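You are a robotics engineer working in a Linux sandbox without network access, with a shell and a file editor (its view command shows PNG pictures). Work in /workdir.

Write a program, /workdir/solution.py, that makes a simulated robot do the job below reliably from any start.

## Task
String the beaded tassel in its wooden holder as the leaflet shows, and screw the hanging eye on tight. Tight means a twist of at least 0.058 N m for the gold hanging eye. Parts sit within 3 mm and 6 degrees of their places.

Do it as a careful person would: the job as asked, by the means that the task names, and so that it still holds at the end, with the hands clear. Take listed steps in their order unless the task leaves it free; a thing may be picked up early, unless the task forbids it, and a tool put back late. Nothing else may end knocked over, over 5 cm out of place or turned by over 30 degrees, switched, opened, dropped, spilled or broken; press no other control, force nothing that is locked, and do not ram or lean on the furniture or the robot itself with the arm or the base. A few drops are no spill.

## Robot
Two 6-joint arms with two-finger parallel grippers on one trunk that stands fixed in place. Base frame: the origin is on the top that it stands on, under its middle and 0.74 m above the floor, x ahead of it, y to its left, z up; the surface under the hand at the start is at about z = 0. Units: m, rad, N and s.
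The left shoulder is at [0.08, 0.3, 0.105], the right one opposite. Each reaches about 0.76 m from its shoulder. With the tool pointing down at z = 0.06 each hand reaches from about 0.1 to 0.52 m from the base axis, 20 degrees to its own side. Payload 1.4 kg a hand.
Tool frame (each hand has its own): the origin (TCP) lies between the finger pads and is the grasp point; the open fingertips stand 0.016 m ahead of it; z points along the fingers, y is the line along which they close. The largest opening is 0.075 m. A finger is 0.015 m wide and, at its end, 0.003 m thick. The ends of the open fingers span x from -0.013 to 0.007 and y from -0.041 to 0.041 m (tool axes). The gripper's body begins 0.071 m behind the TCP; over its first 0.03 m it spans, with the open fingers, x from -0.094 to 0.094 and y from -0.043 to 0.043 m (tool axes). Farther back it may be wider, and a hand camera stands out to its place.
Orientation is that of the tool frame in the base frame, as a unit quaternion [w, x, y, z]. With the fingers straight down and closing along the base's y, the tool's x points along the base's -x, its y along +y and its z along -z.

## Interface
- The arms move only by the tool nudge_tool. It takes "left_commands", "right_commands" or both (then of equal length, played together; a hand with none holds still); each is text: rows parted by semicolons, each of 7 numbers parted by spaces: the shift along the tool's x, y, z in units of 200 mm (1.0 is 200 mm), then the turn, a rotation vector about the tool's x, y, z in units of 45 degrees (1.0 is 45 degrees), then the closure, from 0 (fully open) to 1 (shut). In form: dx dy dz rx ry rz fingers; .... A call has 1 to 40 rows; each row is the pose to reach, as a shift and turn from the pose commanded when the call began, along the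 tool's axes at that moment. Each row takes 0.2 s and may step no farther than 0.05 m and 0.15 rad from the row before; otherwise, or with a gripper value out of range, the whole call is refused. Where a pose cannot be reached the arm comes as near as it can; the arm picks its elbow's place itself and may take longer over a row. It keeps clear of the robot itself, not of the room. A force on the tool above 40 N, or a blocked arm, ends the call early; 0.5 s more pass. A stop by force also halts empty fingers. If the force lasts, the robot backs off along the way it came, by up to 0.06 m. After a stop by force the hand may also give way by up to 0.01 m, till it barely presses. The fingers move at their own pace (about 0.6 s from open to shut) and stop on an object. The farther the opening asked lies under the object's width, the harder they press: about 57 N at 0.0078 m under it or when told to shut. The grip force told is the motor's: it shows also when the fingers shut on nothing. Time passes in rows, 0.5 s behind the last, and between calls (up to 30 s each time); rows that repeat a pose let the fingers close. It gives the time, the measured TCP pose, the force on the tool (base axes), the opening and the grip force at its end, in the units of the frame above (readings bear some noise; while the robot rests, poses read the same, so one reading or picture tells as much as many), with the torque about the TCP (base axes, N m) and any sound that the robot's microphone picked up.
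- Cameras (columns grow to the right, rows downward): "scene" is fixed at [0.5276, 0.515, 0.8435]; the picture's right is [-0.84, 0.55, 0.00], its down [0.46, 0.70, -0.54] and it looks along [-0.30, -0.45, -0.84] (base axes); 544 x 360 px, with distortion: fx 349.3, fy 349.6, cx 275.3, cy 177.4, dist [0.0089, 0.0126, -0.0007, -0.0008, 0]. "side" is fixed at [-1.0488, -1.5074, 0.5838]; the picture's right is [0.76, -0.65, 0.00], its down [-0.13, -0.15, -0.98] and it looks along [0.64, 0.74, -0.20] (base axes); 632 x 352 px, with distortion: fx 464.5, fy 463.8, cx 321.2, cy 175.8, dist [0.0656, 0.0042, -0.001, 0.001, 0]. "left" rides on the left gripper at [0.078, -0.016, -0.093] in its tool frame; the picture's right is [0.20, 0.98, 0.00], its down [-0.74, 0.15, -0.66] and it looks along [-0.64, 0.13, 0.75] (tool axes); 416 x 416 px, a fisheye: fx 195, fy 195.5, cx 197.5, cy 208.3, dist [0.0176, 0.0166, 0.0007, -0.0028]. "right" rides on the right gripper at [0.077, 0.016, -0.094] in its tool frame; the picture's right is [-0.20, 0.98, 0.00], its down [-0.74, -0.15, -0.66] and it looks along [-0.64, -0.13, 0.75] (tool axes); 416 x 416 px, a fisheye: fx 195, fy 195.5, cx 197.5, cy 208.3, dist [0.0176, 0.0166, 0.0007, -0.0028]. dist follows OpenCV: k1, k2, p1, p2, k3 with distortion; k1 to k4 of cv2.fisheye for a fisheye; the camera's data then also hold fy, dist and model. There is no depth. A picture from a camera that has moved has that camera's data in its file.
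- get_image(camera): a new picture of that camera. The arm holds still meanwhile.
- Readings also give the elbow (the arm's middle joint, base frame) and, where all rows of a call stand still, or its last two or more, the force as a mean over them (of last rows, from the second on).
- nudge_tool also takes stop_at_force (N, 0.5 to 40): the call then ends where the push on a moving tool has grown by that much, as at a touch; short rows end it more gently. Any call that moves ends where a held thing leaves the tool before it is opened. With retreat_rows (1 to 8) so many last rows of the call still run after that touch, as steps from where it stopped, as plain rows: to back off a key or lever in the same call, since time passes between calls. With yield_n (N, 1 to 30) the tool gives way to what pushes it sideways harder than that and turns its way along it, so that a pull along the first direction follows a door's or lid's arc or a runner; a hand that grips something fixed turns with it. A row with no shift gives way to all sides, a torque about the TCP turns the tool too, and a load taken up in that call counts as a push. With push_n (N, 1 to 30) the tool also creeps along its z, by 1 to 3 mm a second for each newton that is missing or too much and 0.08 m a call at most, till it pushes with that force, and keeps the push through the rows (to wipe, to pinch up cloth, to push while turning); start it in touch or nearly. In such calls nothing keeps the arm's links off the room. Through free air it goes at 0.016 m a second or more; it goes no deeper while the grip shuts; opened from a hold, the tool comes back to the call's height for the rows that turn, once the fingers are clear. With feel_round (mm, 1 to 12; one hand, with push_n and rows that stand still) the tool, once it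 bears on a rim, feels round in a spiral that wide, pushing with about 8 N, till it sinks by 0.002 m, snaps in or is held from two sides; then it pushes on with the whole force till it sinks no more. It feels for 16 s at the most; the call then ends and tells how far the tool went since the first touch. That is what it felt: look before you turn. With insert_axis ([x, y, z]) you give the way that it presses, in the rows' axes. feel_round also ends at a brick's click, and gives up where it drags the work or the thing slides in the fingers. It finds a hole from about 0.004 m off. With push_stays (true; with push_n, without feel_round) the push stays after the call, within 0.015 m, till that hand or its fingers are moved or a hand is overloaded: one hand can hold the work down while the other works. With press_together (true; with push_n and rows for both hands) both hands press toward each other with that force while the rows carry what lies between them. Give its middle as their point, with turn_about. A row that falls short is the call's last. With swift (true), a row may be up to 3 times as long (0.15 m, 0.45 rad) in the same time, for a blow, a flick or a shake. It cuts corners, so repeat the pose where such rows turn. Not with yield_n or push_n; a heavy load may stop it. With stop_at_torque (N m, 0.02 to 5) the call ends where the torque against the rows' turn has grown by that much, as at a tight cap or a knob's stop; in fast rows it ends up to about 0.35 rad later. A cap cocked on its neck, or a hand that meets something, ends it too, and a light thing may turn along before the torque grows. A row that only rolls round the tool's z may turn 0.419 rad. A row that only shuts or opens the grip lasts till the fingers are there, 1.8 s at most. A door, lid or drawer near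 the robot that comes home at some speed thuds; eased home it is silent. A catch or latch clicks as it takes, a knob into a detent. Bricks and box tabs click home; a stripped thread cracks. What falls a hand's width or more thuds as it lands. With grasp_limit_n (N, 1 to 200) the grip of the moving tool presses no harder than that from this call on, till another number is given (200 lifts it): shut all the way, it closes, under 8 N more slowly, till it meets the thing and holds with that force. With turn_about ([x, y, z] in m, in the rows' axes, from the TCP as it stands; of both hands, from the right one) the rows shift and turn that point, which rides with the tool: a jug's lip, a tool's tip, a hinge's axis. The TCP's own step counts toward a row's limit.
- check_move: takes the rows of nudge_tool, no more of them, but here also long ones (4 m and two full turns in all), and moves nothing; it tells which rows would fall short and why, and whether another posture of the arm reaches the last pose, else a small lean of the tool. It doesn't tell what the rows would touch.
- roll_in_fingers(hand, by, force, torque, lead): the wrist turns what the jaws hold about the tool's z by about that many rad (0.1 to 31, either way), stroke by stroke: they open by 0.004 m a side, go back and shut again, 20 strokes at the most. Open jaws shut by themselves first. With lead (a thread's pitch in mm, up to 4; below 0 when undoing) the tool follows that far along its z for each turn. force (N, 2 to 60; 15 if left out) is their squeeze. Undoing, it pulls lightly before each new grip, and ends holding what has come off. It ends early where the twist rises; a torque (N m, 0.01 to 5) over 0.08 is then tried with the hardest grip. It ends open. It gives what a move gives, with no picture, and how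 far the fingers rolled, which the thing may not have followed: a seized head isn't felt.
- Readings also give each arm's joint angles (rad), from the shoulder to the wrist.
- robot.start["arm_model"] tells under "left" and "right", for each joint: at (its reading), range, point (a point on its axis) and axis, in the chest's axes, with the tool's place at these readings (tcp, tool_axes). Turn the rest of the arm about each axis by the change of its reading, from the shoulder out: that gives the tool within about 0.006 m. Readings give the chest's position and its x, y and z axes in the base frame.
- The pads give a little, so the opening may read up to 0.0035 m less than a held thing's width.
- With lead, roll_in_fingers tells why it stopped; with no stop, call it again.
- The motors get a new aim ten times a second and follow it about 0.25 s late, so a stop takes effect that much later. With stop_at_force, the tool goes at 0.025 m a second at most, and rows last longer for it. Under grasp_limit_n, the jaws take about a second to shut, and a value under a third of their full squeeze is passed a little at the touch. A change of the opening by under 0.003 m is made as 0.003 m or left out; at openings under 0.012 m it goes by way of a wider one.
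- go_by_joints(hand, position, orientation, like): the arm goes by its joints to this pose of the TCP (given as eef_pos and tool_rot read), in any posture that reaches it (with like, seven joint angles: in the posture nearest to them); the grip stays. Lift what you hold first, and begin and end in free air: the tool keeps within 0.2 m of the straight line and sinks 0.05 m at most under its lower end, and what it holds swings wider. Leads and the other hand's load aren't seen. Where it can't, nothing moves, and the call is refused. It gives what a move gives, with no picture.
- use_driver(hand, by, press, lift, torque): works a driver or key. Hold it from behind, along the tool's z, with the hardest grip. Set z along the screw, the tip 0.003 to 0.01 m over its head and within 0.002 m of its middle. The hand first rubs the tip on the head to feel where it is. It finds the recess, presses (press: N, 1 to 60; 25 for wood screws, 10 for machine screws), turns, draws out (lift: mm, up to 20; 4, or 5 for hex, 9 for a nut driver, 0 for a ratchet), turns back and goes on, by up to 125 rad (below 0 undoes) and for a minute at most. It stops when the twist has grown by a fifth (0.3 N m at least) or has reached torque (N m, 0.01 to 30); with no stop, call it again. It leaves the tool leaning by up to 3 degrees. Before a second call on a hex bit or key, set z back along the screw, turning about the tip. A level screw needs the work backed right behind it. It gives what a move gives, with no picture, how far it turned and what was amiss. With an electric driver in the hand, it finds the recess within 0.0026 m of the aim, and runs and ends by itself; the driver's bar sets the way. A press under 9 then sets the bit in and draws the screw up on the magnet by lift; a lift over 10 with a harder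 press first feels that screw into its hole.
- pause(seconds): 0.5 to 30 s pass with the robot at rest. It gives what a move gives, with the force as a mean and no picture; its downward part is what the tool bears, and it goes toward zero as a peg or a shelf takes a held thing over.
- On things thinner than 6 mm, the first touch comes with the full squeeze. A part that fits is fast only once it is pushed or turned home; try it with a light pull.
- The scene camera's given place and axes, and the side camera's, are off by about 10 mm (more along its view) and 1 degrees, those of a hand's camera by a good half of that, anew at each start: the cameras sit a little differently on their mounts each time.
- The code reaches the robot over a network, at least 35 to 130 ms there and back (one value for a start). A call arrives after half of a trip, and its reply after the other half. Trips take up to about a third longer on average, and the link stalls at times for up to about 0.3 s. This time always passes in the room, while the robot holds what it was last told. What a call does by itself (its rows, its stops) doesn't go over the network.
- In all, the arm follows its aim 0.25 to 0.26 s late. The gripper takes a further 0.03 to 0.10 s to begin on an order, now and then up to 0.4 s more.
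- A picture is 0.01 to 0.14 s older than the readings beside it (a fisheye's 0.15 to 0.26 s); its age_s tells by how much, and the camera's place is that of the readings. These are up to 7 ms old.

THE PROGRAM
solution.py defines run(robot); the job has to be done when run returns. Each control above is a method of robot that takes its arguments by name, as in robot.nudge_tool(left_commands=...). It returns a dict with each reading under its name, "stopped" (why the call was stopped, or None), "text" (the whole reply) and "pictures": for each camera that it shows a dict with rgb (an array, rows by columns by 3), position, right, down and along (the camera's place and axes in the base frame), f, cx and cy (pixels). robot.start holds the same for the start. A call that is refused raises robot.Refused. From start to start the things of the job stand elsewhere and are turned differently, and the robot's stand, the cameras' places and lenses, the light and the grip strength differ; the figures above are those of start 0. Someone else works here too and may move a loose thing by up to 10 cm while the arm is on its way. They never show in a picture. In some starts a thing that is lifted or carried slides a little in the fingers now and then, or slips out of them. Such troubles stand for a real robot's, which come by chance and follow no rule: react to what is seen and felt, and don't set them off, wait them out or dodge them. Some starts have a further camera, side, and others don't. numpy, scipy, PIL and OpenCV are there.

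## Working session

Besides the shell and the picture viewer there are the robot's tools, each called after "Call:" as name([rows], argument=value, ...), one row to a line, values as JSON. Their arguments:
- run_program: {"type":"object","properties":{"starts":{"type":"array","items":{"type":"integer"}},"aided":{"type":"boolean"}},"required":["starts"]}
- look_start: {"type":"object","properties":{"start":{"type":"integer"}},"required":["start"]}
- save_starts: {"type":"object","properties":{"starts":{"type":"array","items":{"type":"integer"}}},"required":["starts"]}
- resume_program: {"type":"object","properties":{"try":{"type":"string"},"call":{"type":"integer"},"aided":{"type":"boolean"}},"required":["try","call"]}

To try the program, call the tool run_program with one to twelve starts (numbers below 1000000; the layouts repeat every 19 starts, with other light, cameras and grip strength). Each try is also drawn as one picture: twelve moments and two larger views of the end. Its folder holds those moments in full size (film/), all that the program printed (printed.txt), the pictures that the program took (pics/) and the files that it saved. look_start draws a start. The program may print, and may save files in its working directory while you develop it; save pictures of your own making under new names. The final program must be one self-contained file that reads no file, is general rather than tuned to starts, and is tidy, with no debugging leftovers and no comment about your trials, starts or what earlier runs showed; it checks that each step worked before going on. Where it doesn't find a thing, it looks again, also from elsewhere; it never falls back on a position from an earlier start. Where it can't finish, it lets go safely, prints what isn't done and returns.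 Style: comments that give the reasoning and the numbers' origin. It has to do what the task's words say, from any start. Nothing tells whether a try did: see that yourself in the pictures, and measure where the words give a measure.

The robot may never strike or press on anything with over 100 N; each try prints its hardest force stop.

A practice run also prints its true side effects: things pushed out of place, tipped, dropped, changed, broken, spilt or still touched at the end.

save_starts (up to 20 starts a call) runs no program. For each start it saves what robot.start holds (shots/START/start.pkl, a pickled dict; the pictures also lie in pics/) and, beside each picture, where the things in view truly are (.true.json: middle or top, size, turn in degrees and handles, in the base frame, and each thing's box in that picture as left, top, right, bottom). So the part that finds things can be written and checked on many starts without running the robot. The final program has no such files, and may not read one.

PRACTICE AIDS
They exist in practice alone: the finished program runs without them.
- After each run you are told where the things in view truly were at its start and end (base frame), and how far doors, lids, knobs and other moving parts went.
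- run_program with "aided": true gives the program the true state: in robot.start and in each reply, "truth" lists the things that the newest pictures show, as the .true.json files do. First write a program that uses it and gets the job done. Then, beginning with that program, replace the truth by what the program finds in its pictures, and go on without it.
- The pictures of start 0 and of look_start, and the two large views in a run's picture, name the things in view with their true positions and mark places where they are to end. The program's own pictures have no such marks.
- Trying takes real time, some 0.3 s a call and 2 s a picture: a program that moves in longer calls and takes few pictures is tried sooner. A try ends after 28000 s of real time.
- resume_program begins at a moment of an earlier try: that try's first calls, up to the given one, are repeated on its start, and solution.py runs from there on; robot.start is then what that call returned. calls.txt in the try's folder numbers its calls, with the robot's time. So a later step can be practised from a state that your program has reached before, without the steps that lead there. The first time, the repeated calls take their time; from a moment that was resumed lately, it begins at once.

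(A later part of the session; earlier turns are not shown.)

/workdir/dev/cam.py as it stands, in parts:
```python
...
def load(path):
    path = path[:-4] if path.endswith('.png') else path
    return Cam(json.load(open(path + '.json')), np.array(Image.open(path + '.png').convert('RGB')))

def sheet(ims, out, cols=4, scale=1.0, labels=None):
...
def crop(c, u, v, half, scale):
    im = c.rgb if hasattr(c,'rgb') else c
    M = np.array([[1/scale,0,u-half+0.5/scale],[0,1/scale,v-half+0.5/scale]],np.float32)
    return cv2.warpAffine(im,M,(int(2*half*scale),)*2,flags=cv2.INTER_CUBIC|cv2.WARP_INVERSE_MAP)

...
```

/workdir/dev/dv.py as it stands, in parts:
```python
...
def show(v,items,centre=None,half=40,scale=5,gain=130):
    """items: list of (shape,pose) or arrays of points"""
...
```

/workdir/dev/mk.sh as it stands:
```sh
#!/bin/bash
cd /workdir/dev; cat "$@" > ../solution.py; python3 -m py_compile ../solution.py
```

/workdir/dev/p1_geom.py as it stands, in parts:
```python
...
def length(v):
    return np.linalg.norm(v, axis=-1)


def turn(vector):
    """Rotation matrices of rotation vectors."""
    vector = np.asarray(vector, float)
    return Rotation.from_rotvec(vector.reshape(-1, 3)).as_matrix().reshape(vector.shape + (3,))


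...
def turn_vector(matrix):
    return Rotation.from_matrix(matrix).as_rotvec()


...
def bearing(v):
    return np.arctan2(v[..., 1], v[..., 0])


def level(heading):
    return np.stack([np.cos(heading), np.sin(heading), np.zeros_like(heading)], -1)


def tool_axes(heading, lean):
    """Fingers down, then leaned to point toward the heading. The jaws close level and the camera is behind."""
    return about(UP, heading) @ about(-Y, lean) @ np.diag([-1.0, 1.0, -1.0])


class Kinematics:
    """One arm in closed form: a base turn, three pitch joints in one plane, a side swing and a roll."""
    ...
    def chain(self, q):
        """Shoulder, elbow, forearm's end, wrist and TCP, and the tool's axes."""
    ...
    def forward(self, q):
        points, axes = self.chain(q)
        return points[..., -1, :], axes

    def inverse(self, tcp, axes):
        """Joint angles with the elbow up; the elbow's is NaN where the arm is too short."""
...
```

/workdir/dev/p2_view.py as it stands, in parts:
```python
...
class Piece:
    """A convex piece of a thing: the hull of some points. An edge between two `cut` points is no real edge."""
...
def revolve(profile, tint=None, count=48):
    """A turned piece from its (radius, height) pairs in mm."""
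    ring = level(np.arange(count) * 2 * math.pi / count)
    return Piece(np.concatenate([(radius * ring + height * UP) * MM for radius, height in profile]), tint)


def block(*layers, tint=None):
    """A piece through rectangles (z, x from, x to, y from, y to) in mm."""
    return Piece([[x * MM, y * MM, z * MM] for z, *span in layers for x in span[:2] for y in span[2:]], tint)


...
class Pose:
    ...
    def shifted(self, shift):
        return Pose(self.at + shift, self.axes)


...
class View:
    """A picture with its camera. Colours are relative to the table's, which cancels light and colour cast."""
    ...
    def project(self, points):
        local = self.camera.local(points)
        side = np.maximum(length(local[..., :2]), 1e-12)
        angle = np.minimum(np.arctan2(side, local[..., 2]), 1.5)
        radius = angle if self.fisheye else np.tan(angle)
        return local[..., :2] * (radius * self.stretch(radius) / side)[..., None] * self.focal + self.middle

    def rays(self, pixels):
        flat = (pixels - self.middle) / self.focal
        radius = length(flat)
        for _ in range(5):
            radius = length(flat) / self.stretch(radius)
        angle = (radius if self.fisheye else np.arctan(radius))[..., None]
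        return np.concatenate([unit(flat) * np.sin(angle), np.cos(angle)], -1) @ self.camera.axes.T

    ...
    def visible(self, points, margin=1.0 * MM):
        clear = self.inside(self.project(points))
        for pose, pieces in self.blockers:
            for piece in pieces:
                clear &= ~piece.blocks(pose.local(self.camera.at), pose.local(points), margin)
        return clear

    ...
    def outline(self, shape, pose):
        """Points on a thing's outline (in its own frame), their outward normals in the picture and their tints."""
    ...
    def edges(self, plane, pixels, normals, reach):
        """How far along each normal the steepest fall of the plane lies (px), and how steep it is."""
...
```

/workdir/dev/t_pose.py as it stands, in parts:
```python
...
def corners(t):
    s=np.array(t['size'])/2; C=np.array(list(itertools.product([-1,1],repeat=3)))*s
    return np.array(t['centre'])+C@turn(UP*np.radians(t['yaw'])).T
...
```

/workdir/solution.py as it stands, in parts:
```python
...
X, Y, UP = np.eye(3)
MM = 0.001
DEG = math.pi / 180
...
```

```bash
cd /workdir/dev; cat > p4_hand.py <<'E'
# ---------------------------------------------------------------- the hands

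OPEN = 0.075
# Per joint, in rad: how far the command has to lead to overcome friction, and the play in the gear.
FRICTION = np.array([8.5, 9.0, 21.0, 17.5, 17.0, 17.5]) * 1e-3
FRICTION_PER_LOAD = np.array([0, 1.5, 0, 0, 0, 0]) * 1e-3  # per N m: only the shoulder's load varies much
DROOP = np.array([0, -3.5, -3.5, 0, 0, 0]) * 1e-3
BACKLASH = np.array([0.11, 0.05, 0.0, 0.06, 0.13, 0.18]) * DEG
LINK_MASS = np.array([1.24, 0.85, 0.46, 0.9])  # kg: upper arm, forearm, wrist link, gripper
# An arm's flaws: six joint offsets, the give of the three pitch joints per N m, the camera's shift and turn.
USUAL_FLAWS = np.concatenate([np.zeros(6), np.full(3, 0.12 * DEG), np.zeros(6)])
FLAW_SPREAD = np.concatenate([np.array([0.5, 2, 2, 2, 2, 2]) * DEG, np.full(3, 0.08 * DEG),
                              np.full(3, 6 * MM), np.full(3, 0.6 * DEG)])


class Trouble(Exception):
    """A step failed in a way that the program cannot mend."""


def fingertips(gap):
    """The last 16 mm of the fingers: wedges, straight on the camera's side. Their outline calibrates the camera."""
    half, pieces = gap / 2 / MM, []
    for side in (1, -1):
        pieces.append(block((16, -4.8, 6, side * half, side * (half + 2.7)),
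                            (0, -19.1, 6.3, side * half, side * (half + 5.4)), tint="black"))
        pieces[-1].cut[4:] = True
    return pieces


@functools.lru_cache(maxsize=None)
def gripper(gap_mm):
    """Fingers, rail and motor in the tool's axes."""
    pieces = fingertips(gap_mm * MM)
    for side in (1, -1):
        inner, ribs = side * gap_mm / 2, [side * (gap_mm / 2 + thick) for thick in (5.4, 6.5, 22, 23.5)]
        pieces.append(block((0, -19.1, 6.3, inner, ribs[0]), (-14, -31, 6.5, inner, ribs[1])))
        pieces.append(block((-14, -31, 6.5, inner, ribs[1]), (-47, -62, 7, inner, ribs[2]),
                            (-70, -94, 7.5, inner, ribs[3])))
    motor = revolve([(31, -170), (31, -90)], count=12).points - 44 * MM * X
    return pieces + [block((-63, -94, 8, -43, 43), (-90, -94, 8, -43, 43)), Piece(motor)]


class Hand:
    """An arm with its gripper and camera. `links` are the joints' true angles, `q` those that the motors read."""

    def __init__(self, robot, name):
        self.robot, self.name = robot, name
        self.arm = Kinematics(robot.start["arm_model"][name], np.array(robot.start["chest position"]))
        self.flaws = USUAL_FLAWS.copy()
        self.play = np.zeros(6)
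        self.extra_lead = np.zeros((3, 6))  # what friction lately took beyond the table, by way of motion
        self.q = self.other = self.mount = self.load = None
        self.read(robot.start)
        self.aim, self.closure = self.reading, 0.0

    def read(self, reply):
        w, *xyz = reply[self.name + "_tool_rot"]
        self.reading = Pose(np.array(reply[self.name + "_eef_pos"]), Rotation.from_quat([*xyz, w]).as_matrix())
        q = self.arm.inverse(self.reading.at, self.reading.axes)  # finer than the joint readings
        if self.q is not None:
            self.play = np.clip(self.play + q - self.q, -BACKLASH, BACKLASH)
        self.q, self.gap = q, reply[self.name + "_finger_gap"]
        self.force, self.torque = (np.array(reply[f"{self.name}_{key}"]) for key in ("force", "torque"))

    def weight(self, q):
        """Gravity's torque on each joint."""
        points = self.arm.chain(q)[0]
        out = (points * level(self.arm.side * q[..., :1])).sum(-1)
        middles = (out[..., :-1] + out[..., 1:]) / 2
        torque = np.zeros(q.shape)
        for k in range(3):
            torque[..., k + 1] = 9.81 * ((middles[..., k:] - out[..., k:k + 1]) @ LINK_MASS[k:])
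        return torque

    def bend(self, q, flaws):
        return flaws[:6] + self.weight(q) * np.concatenate([[0], flaws[6:9], [0, 0]])

    def camera(self, flaws):
        """The camera's pose in the tool's axes."""
        return Pose(self.mount.at + flaws[9:12], turn(flaws[12:]) @ self.mount.axes)

    @property
    def links(self):
        return self.q - self.play + self.bend(self.q, self.flaws)

    @property
    def tool(self):
        return Pose(*self.arm.forward(self.links))

    def solve(self, pose):
        return self.arm.inverse(pose.at, pose.axes)

    def slack(self, links):
        return self.arm.slack(links - self.flaws[:6])

    def lead(self, q, way):
        """How far beyond q the command has to lie for joints that move this way (-1, 0 or 1) to end at q."""
        friction = FRICTION + FRICTION_PER_LOAD * abs(self.weight(q))
        return DROOP + way * friction + self.extra_lead[way, np.arange(6)]

    def send(self, poses, closure=None, **options):
        """Command the poses, with rows put in between where a step is too long. Returns why it stopped, if it did."""
        self.closure = self.closure if closure is None else closure
        rows, last = [], self.aim
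        for pose in poses:
            shift, spin = pose.at - last.at, turn_vector(pose.axes @ last.axes.T)
            count = int(max(length(shift) / 0.048, length(spin) / 0.145)) + 1
            rows += [Pose(last.at + shift * k / count, turn(spin * k / count) @ last.axes)
                     for k in range(1, count + 1)]
            last = pose
        for first in range(0, len(rows), 40):
            steps = [self.aim.inverse() @ row for row in rows[first:first + 40]]
            text = "; ".join(" ".join(f"{value:.6f}" for value in (*step.at / 0.2, *turn_vector(step.axes) / (45 * DEG),
                                                                  self.closure)) for step in steps)
            reply = self.robot.nudge_tool(**{self.name + "_commands": text}, **options)
            self.aim = self.aim @ steps[-1]
            self.read(reply)
            self.other.read(reply)
            if reply["stopped"]:
                self.rest()
                return reply["stopped"]
        return None

    def rest(self):
        """Command the pose where the hand stands. After a stop this is how to know the command again."""
        *xyz, w = Rotation.from_matrix(self.reading.axes).as_quat()
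        self.aim = self.reading
        self.read(self.robot.go_by_joints(hand=self.name, position=list(self.aim.at), orientation=[w, *xyz],
                                          like=list(np.insert(self.q, 2, 0.0))))

    def drive(self, path, closure=None, **options):
        """Go through true joint angles, a row each. Each joint is led by its friction the way that it moves."""
        last, q, way, poses = self.links, self.q, np.zeros(6, int), []
        for links in path:
            moves = abs(links - last) > 4e-4
            way = np.where(moves, np.sign(links - last), way).astype(int)
            last = np.where(moves, links, last)
            q = np.where(moves, last - self.bend(last - self.flaws[:6], self.flaws) + BACKLASH * way, q)
            poses.append(Pose(*self.arm.forward(q + self.lead(q, way))))
        stopped = self.send(poses + poses[-1:], closure, **options)
        if not stopped:
            self.extra_lead[way, np.arange(6)] += np.clip(q - self.q, -0.008, 0.008) * abs(way) * 0.8
            self.extra_lead = np.clip(self.extra_lead, -0.012, 0.012)
        return stopped

    def sweep(self, corners, closure=None):
        """Go briskly through the corners, straight in joint space, easing in and out."""
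        path = []
        for start, goal in zip([self.links] + corners[:-1], corners):
            points = self.arm.chain(np.linspace(start, goal, 8))[0][:, -1]
            count = int(max(length(np.diff(points, axis=0)).sum() / 0.028, length(goal - start) / 0.09)) + 2
            path += [start + (goal - start) * (1 - math.cos(math.pi * k / count)) / 2 for k in range(1, count + 1)]
        return self.drive(path, closure)

    def line(self, goal, step=0.012):
        """Joint angles along the straight way to a pose."""
        start = self.tool
        shift, spin = goal.at - start.at, turn_vector(goal.axes @ start.axes.T)
        count = int(max(length(shift), length(spin) * 0.15) / step) + 1
        share = np.arange(1, count + 1)[:, None] / count
        return self.arm.inverse(start.at + share * shift, turn(share * spin) @ start.axes)

    def grip(self, gap, force=None):
        """Open the fingers to the gap, or shut them with the force."""
        options = {} if force is None else {"grasp_limit_n": force}
        self.send([self.aim] * 3, float(np.clip(1 - gap / OPEN, 0, 1)), **options)

    def look(self):
        """A picture, with the camera where the calibration puts it and the hands marked as hiding things."""
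        view = View(self.robot.get_image(camera=self.name)["pictures"][self.name])
        if self.mount is None:
            self.mount = self.reading.inverse() @ view.camera
        view.hand, view.q, view.play = self, self.q, self.play
        view.camera = self.tool @ self.camera(self.flaws)
        view.blockers = [(hand.tool, gripper(round(hand.gap / MM))) for hand in (self, self.other)]
        return view


E
cat > dbg.py <<'E'
import pickle as _pk
np.set_printoptions(precision=2,suppress=True,linewidth=190)
class Rec:
    """Records pictures and replies of a development run."""
    def __init__(s,robot): s.r=robot; s.start=robot.start; s.Refused=robot.Refused; s.log=[]; s.last=robot.start; s.truth=robot.start.get('truth'); s.n=0; s.tag=''
    def __getattr__(s,name):
        def call(**kw):
            r=getattr(s.r,name)(**kw); s.n+=1
            if r.get('truth'): s.truth=r['truth']
            if name=='get_image': s.log.append(dict(n=s.n,tag=s.tag,cam=kw['camera'],pic=r['pictures'][kw['camera']],truth=r.get('truth'),read={k:v for k,v in s.last.items() if k not in('pictures','truth','text')}))
            elif 'time' in r:
                s.last=r
                if r.get('stopped'): print('   [%d] STOP'%s.n,r['stopped'][:200])
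                for line in r['text'].split('\n'):
                    if 'sound' in line.lower() or 'hear' in line.lower(): print('   [%d]'%s.n,line[:200])
            return r
        return call
    def true(s,name,near=None):
        T=[t for t in s.truth if name in t['name']]
        if near is not None: T.sort(key=lambda t:np.linalg.norm(np.array(t['centre'])-near))
        return T[0] if T else None
    def save(s,**kw): _pk.dump(dict(log=s.log,start=s.start,**kw),open('log.pkl','wb'))
E
cat > e6.py <<'E'
def run(robot):
    robot=Rec(robot); L,R=Hand(robot,'left'),Hand(robot,'right'); L.other,R.other=R,L
    T=robot.start['truth']
    try:
        for H in (L,R):
            H.drive(H.line(H.tool.shifted(0.03*UP))); H.sweep([H.solve(Pose(np.array([0.33,-0.29*H.arm.side,0.27]),tool_axes(0,0.5)))]); H.look()
        things=[(t['name'],np.array(t['centre'])) for t in T if 'leaflet' not in t['name']]+[('holder',np.array(HOLDER+[0.02]))]
        for name,c in things:
            H=L if c[1]>0 else R; b=bearing(c-H.arm.base)
            views=[(0.045,35,0.0),(0.06,0,0.0)] if name not in('holder','red tassel skirt') else [(0.075,35,0.03),(0.09,10,0.0)]
            if 'skirt' in name: views=[(0.075,60,0.07),(0.15,60,0.06)]
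            for z,lean,back in views:
                p=np.array([*c[:2],z])-level(b)*back; top=H.solve(Pose(np.array([*p[:2],0.27]),tool_axes(b,max(lean,38)*DEG))); low=H.solve(Pose(p,tool_axes(b,lean*DEG)))
                if min(H.slack(top),H.slack(low))<0.03: print('skip',name,z); continue
                H.sweep([top]); mid=H.solve(Pose(np.array([*p[:2],0.15]),tool_axes(b,max(lean,20)*DEG))); H.sweep([mid,low]); e=H.links-low; d=H.tool.at-p
                H.drive([low]); print(name,'err mrad',e*1e3,'mm',d*1e3,'then',(H.links-low)*1e3,(H.tool.at-p)*1e3)
                robot.tag=name; H.look(); H.sweep([mid,top])
            H.sweep([H.solve(Pose(np.array([0.33,-0.29*H.arm.side,0.27]),tool_axes(0,0.5)))])
    finally: robot.save()
HOLDER=[.306,.027]
E
python3 - <<'E'
import json,numpy as np,glob
for s in range(19):
    T={}
    for f in glob.glob(f'/workdir/shots/{s}/pics/*.true.json'):
        for t in json.load(open(f))['things']: T[(t['name'],tuple(t['centre']))]=t
    print(s,'; '.join('%s %d,%d'%(k[0].split()[-1 if 'bead' not in k[0] else 0],k[1][0]*100,k[1][1]*100) for k in sorted(T)))
E
```

```text
0 beaded 62,15; black 38,20; cap 21,-20; eye 21,3; ring 28,-17; ring 38,14; green 31,-11; mould 36,-23; skirt 45,39; white 26,21
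1 beaded 62,14; black 36,33; cap 46,25; eye 36,-9; ring 31,28; ring 35,47; green 39,5; mould 21,-9; skirt 20,14; white 30,-3
2 beaded 52,-2; black 41,22; cap 36,1; eye 16,-7; ring 16,0; ring 33,12; green 19,20; mould 35,-7; skirt 18,-16; white 34,-14
3 beaded 64,-7; black 17,16; cap 31,7; eye 40,-18; ring 14,10; ring 36,-30; green 29,-21; mould 46,2; skirt 23,3; white 24,-11
4 beaded 64,-5; black 17,25; cap 25,14; eye 39,-9; ring 33,17; ring 39,-30; green 31,25; mould 15,-4; skirt 43,-16; white 36,-24
5 beaded 60,4; black 50,33; cap 37,-13; eye 41,0; ring 23,11; ring 23,-27; green 24,-6; mould 9,-15; skirt 39,21; white 24,-13
6 beaded 58,28; black 26,7; cap 8,6; eye 17,-16; ring 24,17; ring 43,43; green 40,12; mould 32,-12; skirt 36,0; white 48,-2
7 beaded 59,-3; black 48,25; cap 31,-35; eye 27,-21; ring 8,0; ring 15,-2; green 27,20; mould 17,-23; skirt 23,-10; white 42,-9
8 beaded 57,9; black 39,6; cap 23,27; eye 32,1; ring 23,3; ring 28,45; green 39,34; mould 30,28; skirt 29,39; white 10,18
9 beaded 57,-11; black 20,2; cap 42,-5; eye 29,-24; ring 27,13; ring 33,0; green 34,-17; mould 12,-5; skirt 33,25; white 34,-23
10 beaded 63,-10; black 41,31; cap 39,-2; eye 48,-27; ring 19,-19; ring 27,15; green 29,22; mould 33,-23; skirt 8,-2; white 19,-12
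11 beaded 64,-5; black 31,30; cap 37,11; eye 45,-16; ring 10,1; ring 42,-23; green 22,0; mould 29,12; skirt 20,-5; white 42,1
12 beaded 58,-1; black 17,27; cap 32,18; eye 28,-17; ring 13,13; ring 23,15; green 35,-9; mould 25,-29; skirt 36,33; white 38,0
13 beaded 56,16; black 31,16; cap 22,24; eye 33,-12; ring 8,-9; ring 35,30; green 20,17; mould 38,-3; skirt 31,38; white 23,5
14 beaded 59,14; black 40,17; cap 28,-20; eye 31,-8; ring 14,-23; ring 26,25; green 18,13; mould 40,10; skirt 40,-21; white 27,15
15 beaded 58,-3; black 41,1; cap 24,15; eye 29,-9; ring 23,33; ring 25,-21; green 17,19; mould 35,2; skirt 32,20; white 22,-4
16 beaded 58,3; black 26,18; cap 42,-22; eye 18,-4; ring 34,0; ring 47,-30; green 19,9; mould 11,2; skirt 20,-11; white 33,-7
17 beaded 59,2; black 32,7; cap 29,-35; eye 14,-17; ring 29,22; ring 40,-10; green 23,-6; mould 43,-4; skirt 24,7; white 23,-23
18 beaded 57,-6; black 42,4; cap 40,17; eye 19,-7; ring 34,-10; ring 37,27; green 14,22; mould 20,12; skirt 19,5; white 36,-23
```

```bash
cd /workdir/dev; ./mk.sh p1_geom.py p2_view.py p4_hand.py dbg.py e6.py
```

```text
(no output)
```

Call:
run_program(starts=[0], aided=true)

```text
start 0: the program crashed; ended at 177 s after 116 calls; force stops 0; side effects: none; picture: runs/008_start0/film.png
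truly, at the start (base frame, m): red tassel skirt middle [0.459, 0.392, 0.099], turned 91.0 degrees; gold bell cap middle [0.211, -0.203, 0.008], turned -31.0 degrees; red cord mould middle [0.362, -0.237, 0.012], turned 18.0 degrees; gold spacer ring middle [0.289, -0.17, 0.005], turned 154.0 degrees; green bead middle [0.315, -0.117, 0.011], turned 65.0 degrees; gold spacer ring middle [0.381, 0.145, 0.005], turned -40.0 degrees; white bead middle [0.269, 0.218, 0.009], turned -179.0 degrees; black bead middle [0.388, 0.2, 0.008], turned 169.0 degrees; gold hanging eye middle [0.21, 0.034, 0.009], turned 117.0 degrees; beaded tassel leaflet middle [0.624, 0.159, 0.133], turned -92.0 degrees
truly, at the end (base frame, m): red tassel skirt middle [0.459, 0.392, 0.099], turned 91.0 degrees; gold bell cap middle [0.211, -0.203, 0.008], turned -31.0 degrees; red cord mould middle [0.362, -0.237, 0.012], turned 18.0 degrees; gold spacer ring middle [0.289, -0.17, 0.005], turned 154.0 degrees; green bead middle [0.315, -0.117, 0.011], turned 65.0 degrees; gold spacer ring middle [0.381, 0.145, 0.005], turned -40.0 degrees; white bead middle [0.269, 0.218, 0.009], turned -179.0 degrees; black bead middle [0.388, 0.2, 0.008], turned 169.0 degrees; gold hanging eye middle [0.21, 0.034, 0.009], turned 117.0 degrees; beaded tassel leaflet middle [0.624, 0.159, 0.133], turned -92.0 degrees
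3480.27  -379.54  -854.68  2712.66   392.95  2756.48] mm [-176.32 -109.74  291.54] then [-3557.19  -379.51  -856.95  2693.97   452.52  2703.82] [-176.87 -109.56  290.96]
green bead err mrad [-3222.58  -877.78   189.56  1624.6    387.24  2287.9 ] mm [-215.68 -122.07  223.68] then [-3258.84  -877.76   189.05  1620.63   443.69  2266.82] [-219.27 -116.67  224.66]
gold spacer ring err mrad [ 9.37 -2.35 -4.57  4.75  6.85  0.28] mm [-0.47 -2.24  1.83] then [ 4.17  0.8   4.07 -7.61  6.85  0.28] [ 0.13 -0.47 -0.84]
gold spacer ring err mrad [ 7.31 -3.96  2.68  5.73 16.32 -2.32] mm [-1.64  1.04  1.06] then [ 1.92 -3.02 -2.33 -4.11  3.99 -2.32] [ 1.62 -0.69  1.33]
white bead err mrad [ 5.22  3.42  5.42 -8.49  0.34  0.53] mm [-0.29 -1.11 -1.71] then [ 2.55  1.7   1.33  1.61  0.34 -1.  ] [-0.95 -0.13 -0.97]
white bead err mrad [13.67 -8.08  6.35 -9.1  21.47 -4.71] mm [0.83 0.43 0.04] then [ 9.23 -0.83  5.26 -2.75  6.87 -4.47] [-1.13 -0.34 -0.99]
black bead err mrad [ 5.66  5.59 -8.68  4.69  0.86 -0.55] mm [ 0.85 -2.12  0.6 ] then [ 3.91  3.89  0.83  2.49  0.86 -0.55] [-1.36 -0.81 -1.78]
black bead err mrad [ 5.32 -7.38 -2.96  0.57 14.65 -1.43] mm [1.17 0.34 3.04] then [ 4.37 -3.57  2.74 -3.3   2.51 -0.07] [-0.14 -1.08  0.45]
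gold hanging eye err mrad [13.64  4.09 -4.03  2.22  4.69  3.53] mm [-2.83 -2.2  -0.05] then [ 1.68  4.09 -0.8  -4.39  3.77 -4.  ] [ 0.73 -0.72 -0.45]
gold hanging eye err mrad [10.88 -2.71  4.73 -1.82 19.93 -0.09] mm [-0.4   0.72 -0.23] then [ 3.83  0.05 -9.91 10.44  8.94 -0.09] [ 0.48 -0.2   2.46]
Traceback (most recent call last):
  File "solution.py", line 566, in run
    H.drive([low]); print(name,'err mrad',e*1e3,'mm',d*1e3,'then',(H.links-low)*1e3,(H.tool.at-p)*1e3)
    ~~~~~~~^^^^^^^
  File "solution.py", line 490, in drive
    stopped = self.send(poses + poses[-1:], closure, **options)
  File "solution.py", line 465, in send
    reply = self.robot.nudge_tool(**{self.name + "_commands": text}, **options)
  File "solution.py", line 536, in call
    r=getattr(s.r,name)(**kw); s.n+=1
Refused: row 1 steps farther than a row can; nothing moved
```

```bash
cd /workdir; head -c 1800 runs/008_start0/printed.txt; head -30 runs/008_start0/calls.txt | cut -c1-150; wc -l dev/p*.py
```

```text
red tassel skirt err mrad [-5.81  3.42  3.97 -4.64 -2.55  1.89] mm [-0.8   1.32 -1.85] then [-1.22 -1.19  1.09 -2.77  3.95  1.89] [-0.06  1.    0.45]
red tassel skirt err mrad [-1.43 -2.24  2.91  4.48 -0.72  0.59] mm [-1.43  0.03 -1.36] then [-1.43  2.42 -3.53  2.   -0.72 -2.8 ] [0.36 0.6  0.37]
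gold bell cap err mrad [  16.08   42.23 -317.26  292.35    0.02    0.64] mm [-2.42  1.88 75.3 ] then [  14.74   39.74 -316.29  283.32    0.02    0.64] [-0.78  2.69 76.25]
gold bell cap err mrad [ -22.07 -276.54 -823.74  449.6   -14.38  -22.05] mm [ 10.     3.15 254.55] then [ -21.39 -274.52 -824.57  450.43  -14.38  -22.05] [ 10.16   3.4  254.35]
red cord mould err mrad [ 381.93 -301.61 -996.87 1196.13  -12.44  -22.09] mm [-153.02   37.48  281.7 ] then [ 382.47 -301.83 -996.83 1196.13  -12.08  -22.09] [-153.09   37.49  281.72]
red cord mould err mrad [ 399.35 -837.3  -302.    404.64  -11.84  -22.11] mm [-160.29   36.13  269.26] then [ 409.52 -849.3  -244.82  400.21  -11.11  -22.11] [-163.21   36.07  255.56]
gold spacer ring err mrad [  245.5   -319.32 -1048.5   1138.35    31.39    -9.38] mm [-130.55  -43.94  286.21] then [  252.88  -321.79 -1044.64  1138.35    37.18    -6.59] [-130.96  -44.16  285.42]
gold spacer ring err mrad [ 260.95 -886.42 -420.98  450.     31.1   -13.71] mm [-135.92  -46.61  271.24] then [ 263.03 -886.75 -418.54  450.26   34.07  -13.71] [-135.8   -46.82  270.57]
green bead err mrad [-3480.27  -379.54  -854.68  2712.66   392.95  2756.48] mm [-176.32 -109.74  291.54] then [-3557.19  -379.51  -856.95  2693.97   452.52  2703.82] [-176.87 -109.56  290.96]
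green bead err mrad [-3222.58  -877.78   189.56  1624.6    387.24  2287.9 ] mm [-215.68 -122.07  223.68] then [-3258.84  -877.76   189.05  1620.63   443.69  2266.82] [-219.27 -116.67  224.66]
gold spacer ring er1 1.4 s nudge_tool
2 4.0 s nudge_tool
3 4.1 s get_image
4 5.3 s nudge_tool
5 7.9 s nudge_tool
6 8.0 s get_image
7 11.4 s nudge_tool
8 15.4 s nudge_tool
9 16.4 s nudge_tool
10 16.5 s get_image
11 20.5 s nudge_tool
12 21.7 s nudge_tool
13 24.7 s nudge_tool
14 25.7 s nudge_tool
15 25.9 s get_image
16 28.9 s nudge_tool
17 32.3 s nudge_tool
18 34.9 s nudge_tool
19 37.9 s nudge_tool
20 38.7 s nudge_tool
21 38.8 s get_image
22 41.4 s nudge_tool
23 42.3 s nudge_tool
24 43.1 s nudge_tool
25 44.1 s nudge_tool
26 44.2 s get_image
27 45.0 s nudge_tool
28 45.8 s nudge_tool
29 46.7 s nudge_tool
30 47.5 s nudge_tool
  134 dev/p1_geom.py
  216 dev/p2_view.py
  178 dev/p4_hand.py
  528 total
```

View /workdir/runs/008_start0/film.png

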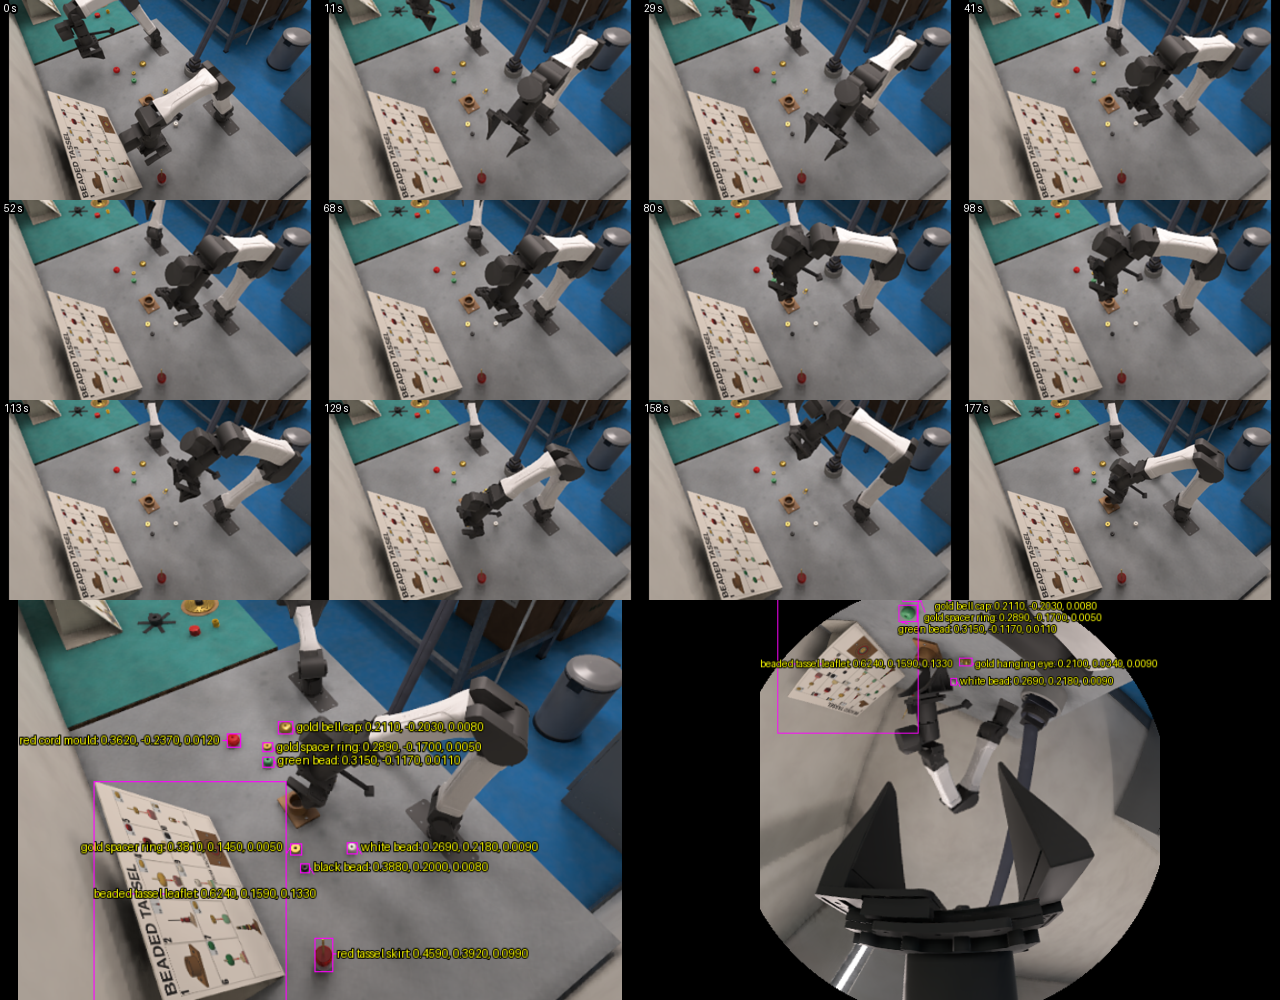

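```bash
cd /workdir/dev; python3 - <<'E'
s=open('p4_hand.py').read()
s=s.replace("""            self.aim = self.aim @ steps[-1]
""","""            self.aim = rows[first:first + 40][-1]
""").replace("""            if reply["stopped"]:
                self.rest()
                return reply["stopped"]
""","""            # Friction leaves the tool 15 mm from its command at most; beyond that the robot has cut the move short.
            if reply["stopped"] or length(self.reading.at - self.aim.at) > 25 * MM:
                print(reply["text"][:500])
                self.rest()
                return reply["stopped"] or "fell short"
""")
open('p4_hand.py','w').write(s)
s=open('e6.py').read()
s=s.replace("        things=[","""        for H in (L,R):
          for r,z,lean in [(.12,.01,0),(.15,.01,0),(.18,.01,0),(.15,.01,25),(.18,.01,25),(.21,.01,25),(.24,.01,25),(.15,.27,38),(.18,.27,38),(.21,.27,38),(.24,.27,38),(.18,.15,25),(.21,.15,25)]:
            st=H.aim.inverse()@Pose(np.array([0.06+r,H.arm.base[1],z]),tool_axes(0,lean*DEG))
            rep=robot.check_move(**{H.name+'_commands':' '.join('%.5f'%v for v in (*st.at/0.2,*turn_vector(st.axes)/(45*DEG),0))})
            if H is R: print(r,z,lean,round(float(H.slack(H.solve(H.aim@st))),2),rep['text'][:330],list(rep) if r==.12 else '')
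        things=[""")
open('e6.py','w').write(s)
E
./mk.sh p1_geom.py p2_view.py p4_hand.py dbg.py e6.py
```

```text
(no output)
```

Call:
run_program(starts=[0], aided=true)

```text
start 0: the program ran to its end; ended at 240 s after 144 calls; force stops 0; side effects: none; picture: runs/009_start0/film.png
truly, at the start (base frame, m): red tassel skirt middle [0.459, 0.392, 0.099], turned 91.0 degrees; gold bell cap middle [0.211, -0.203, 0.008], turned -31.0 degrees; red cord mould middle [0.362, -0.237, 0.012], turned 18.0 degrees; gold spacer ring middle [0.289, -0.17, 0.005], turned 154.0 degrees; green bead middle [0.315, -0.117, 0.011], turned 65.0 degrees; gold spacer ring middle [0.381, 0.145, 0.005], turned -40.0 degrees; white bead middle [0.269, 0.218, 0.009], turned -179.0 degrees; black bead middle [0.388, 0.2, 0.008], turned 169.0 degrees; gold hanging eye middle [0.21, 0.034, 0.009], turned 117.0 degrees; beaded tassel leaflet middle [0.624, 0.159, 0.133], turned -92.0 degrees
truly, at the end (base frame, m): red tassel skirt middle [0.459, 0.392, 0.099], turned 91.0 degrees; gold bell cap middle [0.211, -0.203, 0.008], turned -31.0 degrees; red cord mould middle [0.362, -0.237, 0.012], turned 18.0 degrees; gold spacer ring middle [0.289, -0.17, 0.005], turned 154.0 degrees; green bead middle [0.315, -0.117, 0.011], turned 65.0 degrees; gold spacer ring middle [0.381, 0.145, 0.005], turned -40.0 degrees; white bead middle [0.269, 0.218, 0.009], turned -179.0 degrees; black bead middle [0.388, 0.2, 0.008], turned 169.0 degrees; gold hanging eye middle [0.21, 0.034, 0.009], turned 117.0 degrees; beaded tassel leaflet middle [0.624, 0.159, 0.133], turned -92.0 degrees
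bell cap err mrad [ -0.02  -2.34   1.98   3.48 -15.21  -1.36] mm [-2.46  1.35  0.15] then [-0.02  3.54 -3.86  0.43 -2.14 -1.36] [0.61 0.74 0.22]
red cord mould err mrad [  1.25   3.91 -10.3    6.57  -3.83  -4.88] mm [1.4  1.12 1.65] then [-2.2   3.3  -0.93 -2.12 -3.83 -2.4 ] [ 0.59 -0.03 -0.43]
red cord mould err mrad [-3.14 -7.89  5.99  0.7  -9.51 -2.04] mm [-1.65  0.2   1.1 ] then [ 1.19  1.49 -6.45 -5.2  -4.85 -0.25] [2.78 1.77 0.66]
gold spacer ring err mrad [ 4.29  1.83 -2.64  4.22 -2.47 -2.02] mm [-0.93  1.14  0.02] then [ 1.15 -1.06  4.93 -0.68 -1.19 -2.02] [-1.33 -0.28 -1.35]
gold spacer ring err mrad [  3.47  -9.85  -0.28  -2.51 -10.03  -9.05] mm [-0.11  2.45  2.36] then [ 2.27 -1.45  3.5   2.11 -4.98  0.34] [-2.03  0.5  -0.25]
green bead err mrad [ 6.12 -2.15  2.5   6.74  0.45  1.82] mm [-2.88  0.28 -0.88] then [ 0.3   3.9  -0.36  3.64  0.45 -0.57] [-0.75 -0.55 -1.39]
green bead err mrad [ 4.34 -3.92  0.07  6.6   2.02 -0.36] mm [-1.75 -0.02  1.43] then [ 1.8   7.88  0.86 -0.22  2.02 -0.36] [-0.58 -0.16 -2.5 ]
gold spacer ring err mrad [ 0.67  1.46 -3.72 -5.18  6.8  -2.  ] mm [ 2.46 -0.1   1.28] then [-0.07  1.4  -3.33  8.98  6.66  2.18] [-0.45  1.37 -0.27]
gold spacer ring err mrad [ 9.52 -4.75  3.38  0.16 17.84  3.72] mm [-0.92 -0.2   0.93] then [-1.12 -2.15 -1.14  0.96 -0.23  2.1 ] [0.28 0.16 1.  ]
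white bead err mrad [-7.13  3.73  0.15  2.73  1.58 -7.29] mm [-0.03  2.35 -1.09] then [ 1.81 -2.48  0.84 -0.59  1.58  4.05] [-0.08 -0.31  0.27]
white bead err mrad [16.14 -7.09 -1.23  0.17 23.35  9.92] mm [ 0.56 -0.42  1.74] then [ 7.52 -2.52  1.82  0.14  7.65  5.98] [-0.7  -0.45  0.16]
black bead err mrad [ 3.58 -1.9   4.29 -2.7   2.67  0.82] mm [-0.88 -0.58 -0.54] then [ 0.18  1.71  2.04 -2.71 -0.76 -1.74] [-0.19 -0.06 -0.95]
black bead err mrad [ 7.29 -9.63 10.95 -0.73 17.16  0.6 ] mm [-2.26  1.05  0.85] then [ 6.14 -0.37 -2.75  4.3  11.47  0.6 ] [-0.3  -0.14  0.88]
gold hanging eye err mrad [11.85 -0.84 -2.58  3.44  5.83 -3.33] mm [-2.13 -1.32  0.76] then [ 5.82  0.05  5.83 -8.21  5.83  0.44] [-0.74 -0.36 -1.13]
gold hanging eye err mrad [13.34 -1.89  9.81  3.25 22.79  7.83] mm [-2.26  2.84 -1.25] then [ 6.03  0.12 -2.46 -3.84  9.6   7.45] [ 0.3  -1.72  0.3 ]
holder err mrad [-3.81  1.35  0.91  9.09 -2.23  1.55] mm [-0.94  2.29 -1.65] then [ -3.8    1.42 -10.79   5.92  -2.23  -2.3 ] [ 1.95 -0.64  2.66]
holder err mrad [  1.22  -6.5    4.38 -14.74  19.58   0.15] mm [ 3.79 -0.02  1.2 ] then [-0.08  0.03  1.53 -0.98  8.58  0.15] [ 0.97  1.09 -0.39]
```

```bash
cd /workdir; cut -c1-420 runs/009_start0/printed.txt | head -40
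```

```text
0.12 0.01 0 0.49 right hand would fall short: row 1 (row 1: the arm would meet the robot's body; short by 0.075 m and 0.122 rad; no clear posture reaches the last pose from here; it does with the tool turned by [-0.524, 0.0, 0.0] rad about the base axes) ['stopped', 'text', 'right hand would fall short', 'truth', 'pictures']
0.15 0.01 0 0.58 right hand would fall short: row 1 (row 1: the arm would meet the robot's body; short by 0.04 m and 0.07 rad; no clear posture reaches the last pose from here; it does with the tool turned by [-0.192, 0.192, 0.0] rad about the base axes) 
0.18 0.01 0 0.68 every row is in reach 
0.15 0.01 25 0.29 right hand would fall short: row 1 (row 1: the arm would meet the robot's body; short by 0.097 m and 0.035 rad; no clear posture reaches the last pose from here; it does with the tool turned by [-0.332, 0.367, -0.157] rad about the base axes) 
0.18 0.01 25 0.35 right hand would fall short: row 1 (row 1: the arm would meet the robot's body; short by 0.072 m and 0.035 rad; no clear posture reaches the last pose from here; it does with the tool turned by [-0.244, 0.0, -0.105] rad about the base axes) 
0.21 0.01 25 0.43 every row is in reach 
0.24 0.01 25 0.52 every row is in reach 
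0.15 0.27 38 0.1 every row is in reach 
0.18 0.27 38 0.17 every row is in reach 
0.21 0.27 38 0.23 every row is in reach 
0.24 0.27 38 0.29 every row is in reach 
0.18 0.15 25 0.39 every row is in reach 
0.21 0.15 25 0.46 every row is in reach 
red tassel skirt err mrad [ 0.13  2.03 -1.51  3.94  2.47  4.11] mm [-0.3   0.12 -0.76] then [ 1.44 -1.7   1.86 -0.98  2.55  2.68] [-0.26 -0.25 -0.03]
red tassel skirt err mrad [ 1.02 -6.2   8.2  -1.48 -0.23 -0.07] mm [-1.53 -0.75 -1.26] then [-0.53 -1.85  0.01  4.88  0.25  0.92] [-0.88 -0.01 -0.3 ]
time: 40.4
left_eef_pos: [0.3298, 0.2908, 0.2754]
left_tool_rot: [0.256, -0.005, 0.967, -0.002]
left_force: [-0.7, 1.8, -2.9]
left_torque: [-0.01, -0.04, -0.07]
left_finger_gap: 0.075
left_finger_force: 0.1
left_joint angles: [0.037, -0.154, 0.0, 1.375, 1.403, 1.588, 0.044]
left_elbow: [0.04, 0.3011, 0.366]
right_eef_pos: [0.2134, -0.2048, 0.125]
right_tool_rot: [0.289, -0.27, 0.915, 0.076]
right_force: [-0.5, 1.0, 2.1]
right_torque: [-0.01, 0.05, -0.02]
right_finger_gap: 0.075
right_finger_forc
time: 42.0
left_eef_pos: [0.3298, 0.2911, 0.2755]
left_tool_rot: [0.256, -0.005, 0.967, -0.002]
left_force: [-1.3, 0.7, -1.6]
left_torque: [-0.03, -0.04, -0.04]
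left_finger_gap: 0.075
left_finger_force: 0.1
left_joint angles: [0.037, -0.154, 0.0, 1.375, 1.403, 1.588, 0.044]
left_elbow: [0.04, 0.3011, 0.366]
right_eef_pos: [0.2139, -0.2034, 0.1257]
```

```bash
cd /workdir/dev; cat >> dv.py <<'E'
def load_run(run):
    d=pickle.load(open(glob.glob(f'/workdir/runs/{run}*/log.pkl')[0],'rb')); return d
E
cat > t_a.py <<'E'
from dv import *
d=load_run('009'); ims=[]; lab=[]
for i,e in enumerate(d['log'][2:]):
    v=View(e['pic']); T=[t for t in e['truth'] if t['name']==e['tag']]
    c=min((np.array(t['centre']) for t in T),key=lambda c:length(c-v.camera.at)) if T else np.array([.306,.027,.02])
    u=v.project(c); half=45 if e['tag'] not in('holder','red tassel skirt') else 90
    ims.append(crop(e['pic']['rgb'],u[0],u[1],half,130/half)[::-1,::-1]); lab.append(f"{i+2} {e['tag']} {length(c-v.camera.at):.2f}")
sheet(ims,'../v/a.png',6,1,lab)
E
python3 t_a.py
```

```text
(no output)
```

View /workdir/v/a.png

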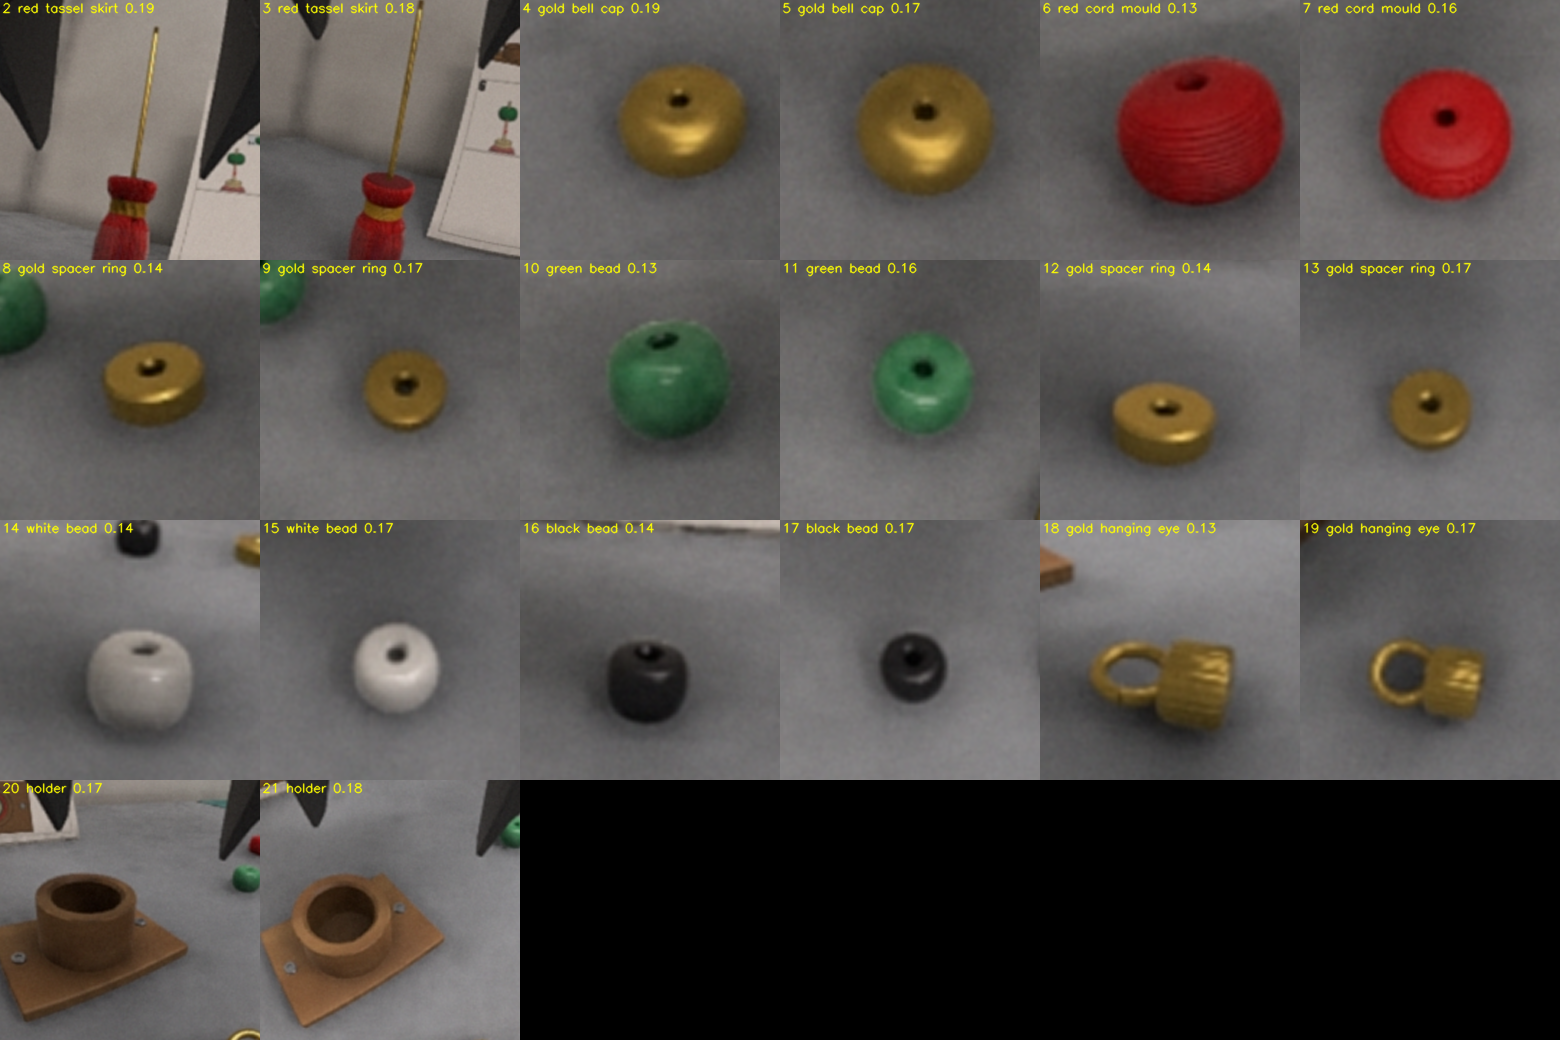

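```bash
cd /workdir/dev; cat > shapefit.py <<'E'
from dv import *
from scipy.spatial import cKDTree
def shapefit(make,x,items,shift=3*MM,tilt=1*DEG,prior=None,its=4,reaches=(5,3,2,2),free_tilt=True):
    """items: [view,pose]; returns params and poses"""
    x=np.array(x,float); x0=x.copy(); prior=np.ones(len(x))*3 if prior is None else np.array(prior,float); G=[p for v,p in items]; poses=[v.fit(make(x),p,shift,tilt,reaches).pose for v,p in items]
    for it in range(its):
        E=[]
        for (v,_),p in zip(items,poses):
            M,N,T=v.outline(make(x),p); ok=v.visible(p(M)); M,N,T=M[ok],N[ok],T[ok]; px=v.project(p(M)); keep=[]
            for t in set(T):
                o=T==t; off,st=v.edges(v.tint(t),px[o],N[o],2.5 if it<2 else 1.5); keep.append((px[o]+N[o]*off[:,None])[st>0.3*np.percentile(st,75)])
            E.append(np.concatenate(keep))
        def one(k,sh,d):
            v=items[k][0]; p=Pose(poses[k].at+d[:3]*MM,turn(d[3:]*DEG)@poses[k].axes); M,N,T=v.outline(sh,p); px=v.project(p(M)); i=cKDTree(px).query(E[k])[1]
            return np.r_[((E[k]-px[i])*N[i]).sum(1)/0.4,(p.at-G[k].at)/shift,turn_vector(p.axes@G[k].axes.T)/tilt]
        n=len(x); sh=make(x); r0=[one(k,sh,np.zeros(6)) for k in range(len(items))]; r=np.concatenate(r0); J=np.zeros((len(r),n+6*len(items))); 
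        for j in range(n):
            h=0.02*prior[j]; s2=make(x+h*np.eye(n)[j]); J[:,j]=(np.concatenate([one(k,s2,np.zeros(6)) for k in range(len(items))])-r)/h
        a=0; isedge=[]
        for k in range(len(items)):
            for j in range(6): J[a:a+len(r0[k]),n+6*k+j]=(one(k,sh,0.05*np.eye(6)[j])-r0[k])/0.05
            a+=len(r0[k]); isedge+=[1]*(len(r0[k])-6)+[0]*6
        isedge=np.array(isedge); d=np.zeros(J.shape[1]); Pm=np.diag(np.r_[prior**-2.,np.zeros(6*len(items))])
        for _ in range(6):
            w=1/(1+isedge*(r+J@d)**2/1.5); A=J.T*w@J+Pm; d=-np.linalg.solve(A,J.T*w@r+Pm@np.r_[x-x0,np.zeros(6*len(items))])
        x+=d[:n]; poses=[Pose(p.at+d[n+6*k:][:3]*MM,turn(d[n+6*k:][3:6]*DEG)@p.axes) for k,p in enumerate(poses)]
    print('  x',x,'+-',np.sqrt(np.diag(np.linalg.inv(A)))[:n],'mad px %.2f'%(np.median(abs(r[isedge>0]))*0.4))
    return x,poses
def barrel(d,h,top,power,tint):
    s=np.sin(np.linspace(-1,1,13)*math.pi/2); return [revolve(zip(d/2*(1-(1-top)*abs(s)**power),h/2*s),tint)]
E
cat > t_a.py <<'E'
from shapefit import *
d=load_run('009'); ims=[]
B={'gold bell cap':('gold',40,16,[4,5]),'red cord mould':('red',36,24,[6,7]),'gold spacer ring':('gold',24,9,[8,9,12,13]),'green bead':('green',29,21,[10,11]),'white bead':('white',24,18,[14,15]),'black bead':('black',20,15,[16,17])}
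for nm,(tint,D,H,ids) in B.items():
    items=[]
    for i in ids:
        e=d['log'][i]; v=View(e['pic']); c=min((np.array(t['centre']) for t in e['truth'] if t['name']==nm),key=lambda c:length(c-v.camera.at))
        pl=cv2.GaussianBlur(v.tint(tint),(0,0),5); u=v.project(c).round().astype(int); w=pl[max(u[1]-24,0):u[1]+24,u[0]-24:u[0]+24]; k=np.unravel_index(w.argmax(),w.shape); u=np.array([u[0]-24+k[1],max(u[1]-24,0)+k[0]])
        items.append([v,Pose(v.camera.at+v.rays(u)*length(c-v.camera.at))])
    print(nm); mk=lambda x:barrel(D,H,x[0],x[1],tint); x,poses=shapefit(mk,[0.9,8] if H==9 else [0.7,2.3],items,10*MM,2*DEG,[0.15,0.8],reaches=(10,6,3,2))
    for (v,_),p in list(zip(items,poses))[:2]: ims.append(show(v,[(mk(x),p)],half=36,scale=3.6))
sheet(ims,'../v/a.png',6)
E
python3 t_a.py
```

```text
gold bell cap
  x [0.85 3.23] +- [0.03 0.44] mad px 0.10
red cord mould
  x [0.67 2.92] +- [0.01 0.13] mad px 0.08
gold spacer ring
  x [0.88 7.9 ] +- [0.03 0.75] mad px 0.14
green bead
  x [0.71 2.91] +- [0.01 0.21] mad px 0.16
white bead
  x [0.75 2.93] +- [0.02 0.3 ] mad px 0.11
black bead
  x [0.79 3.17] +- [0.02 0.44] mad px 0.09
```

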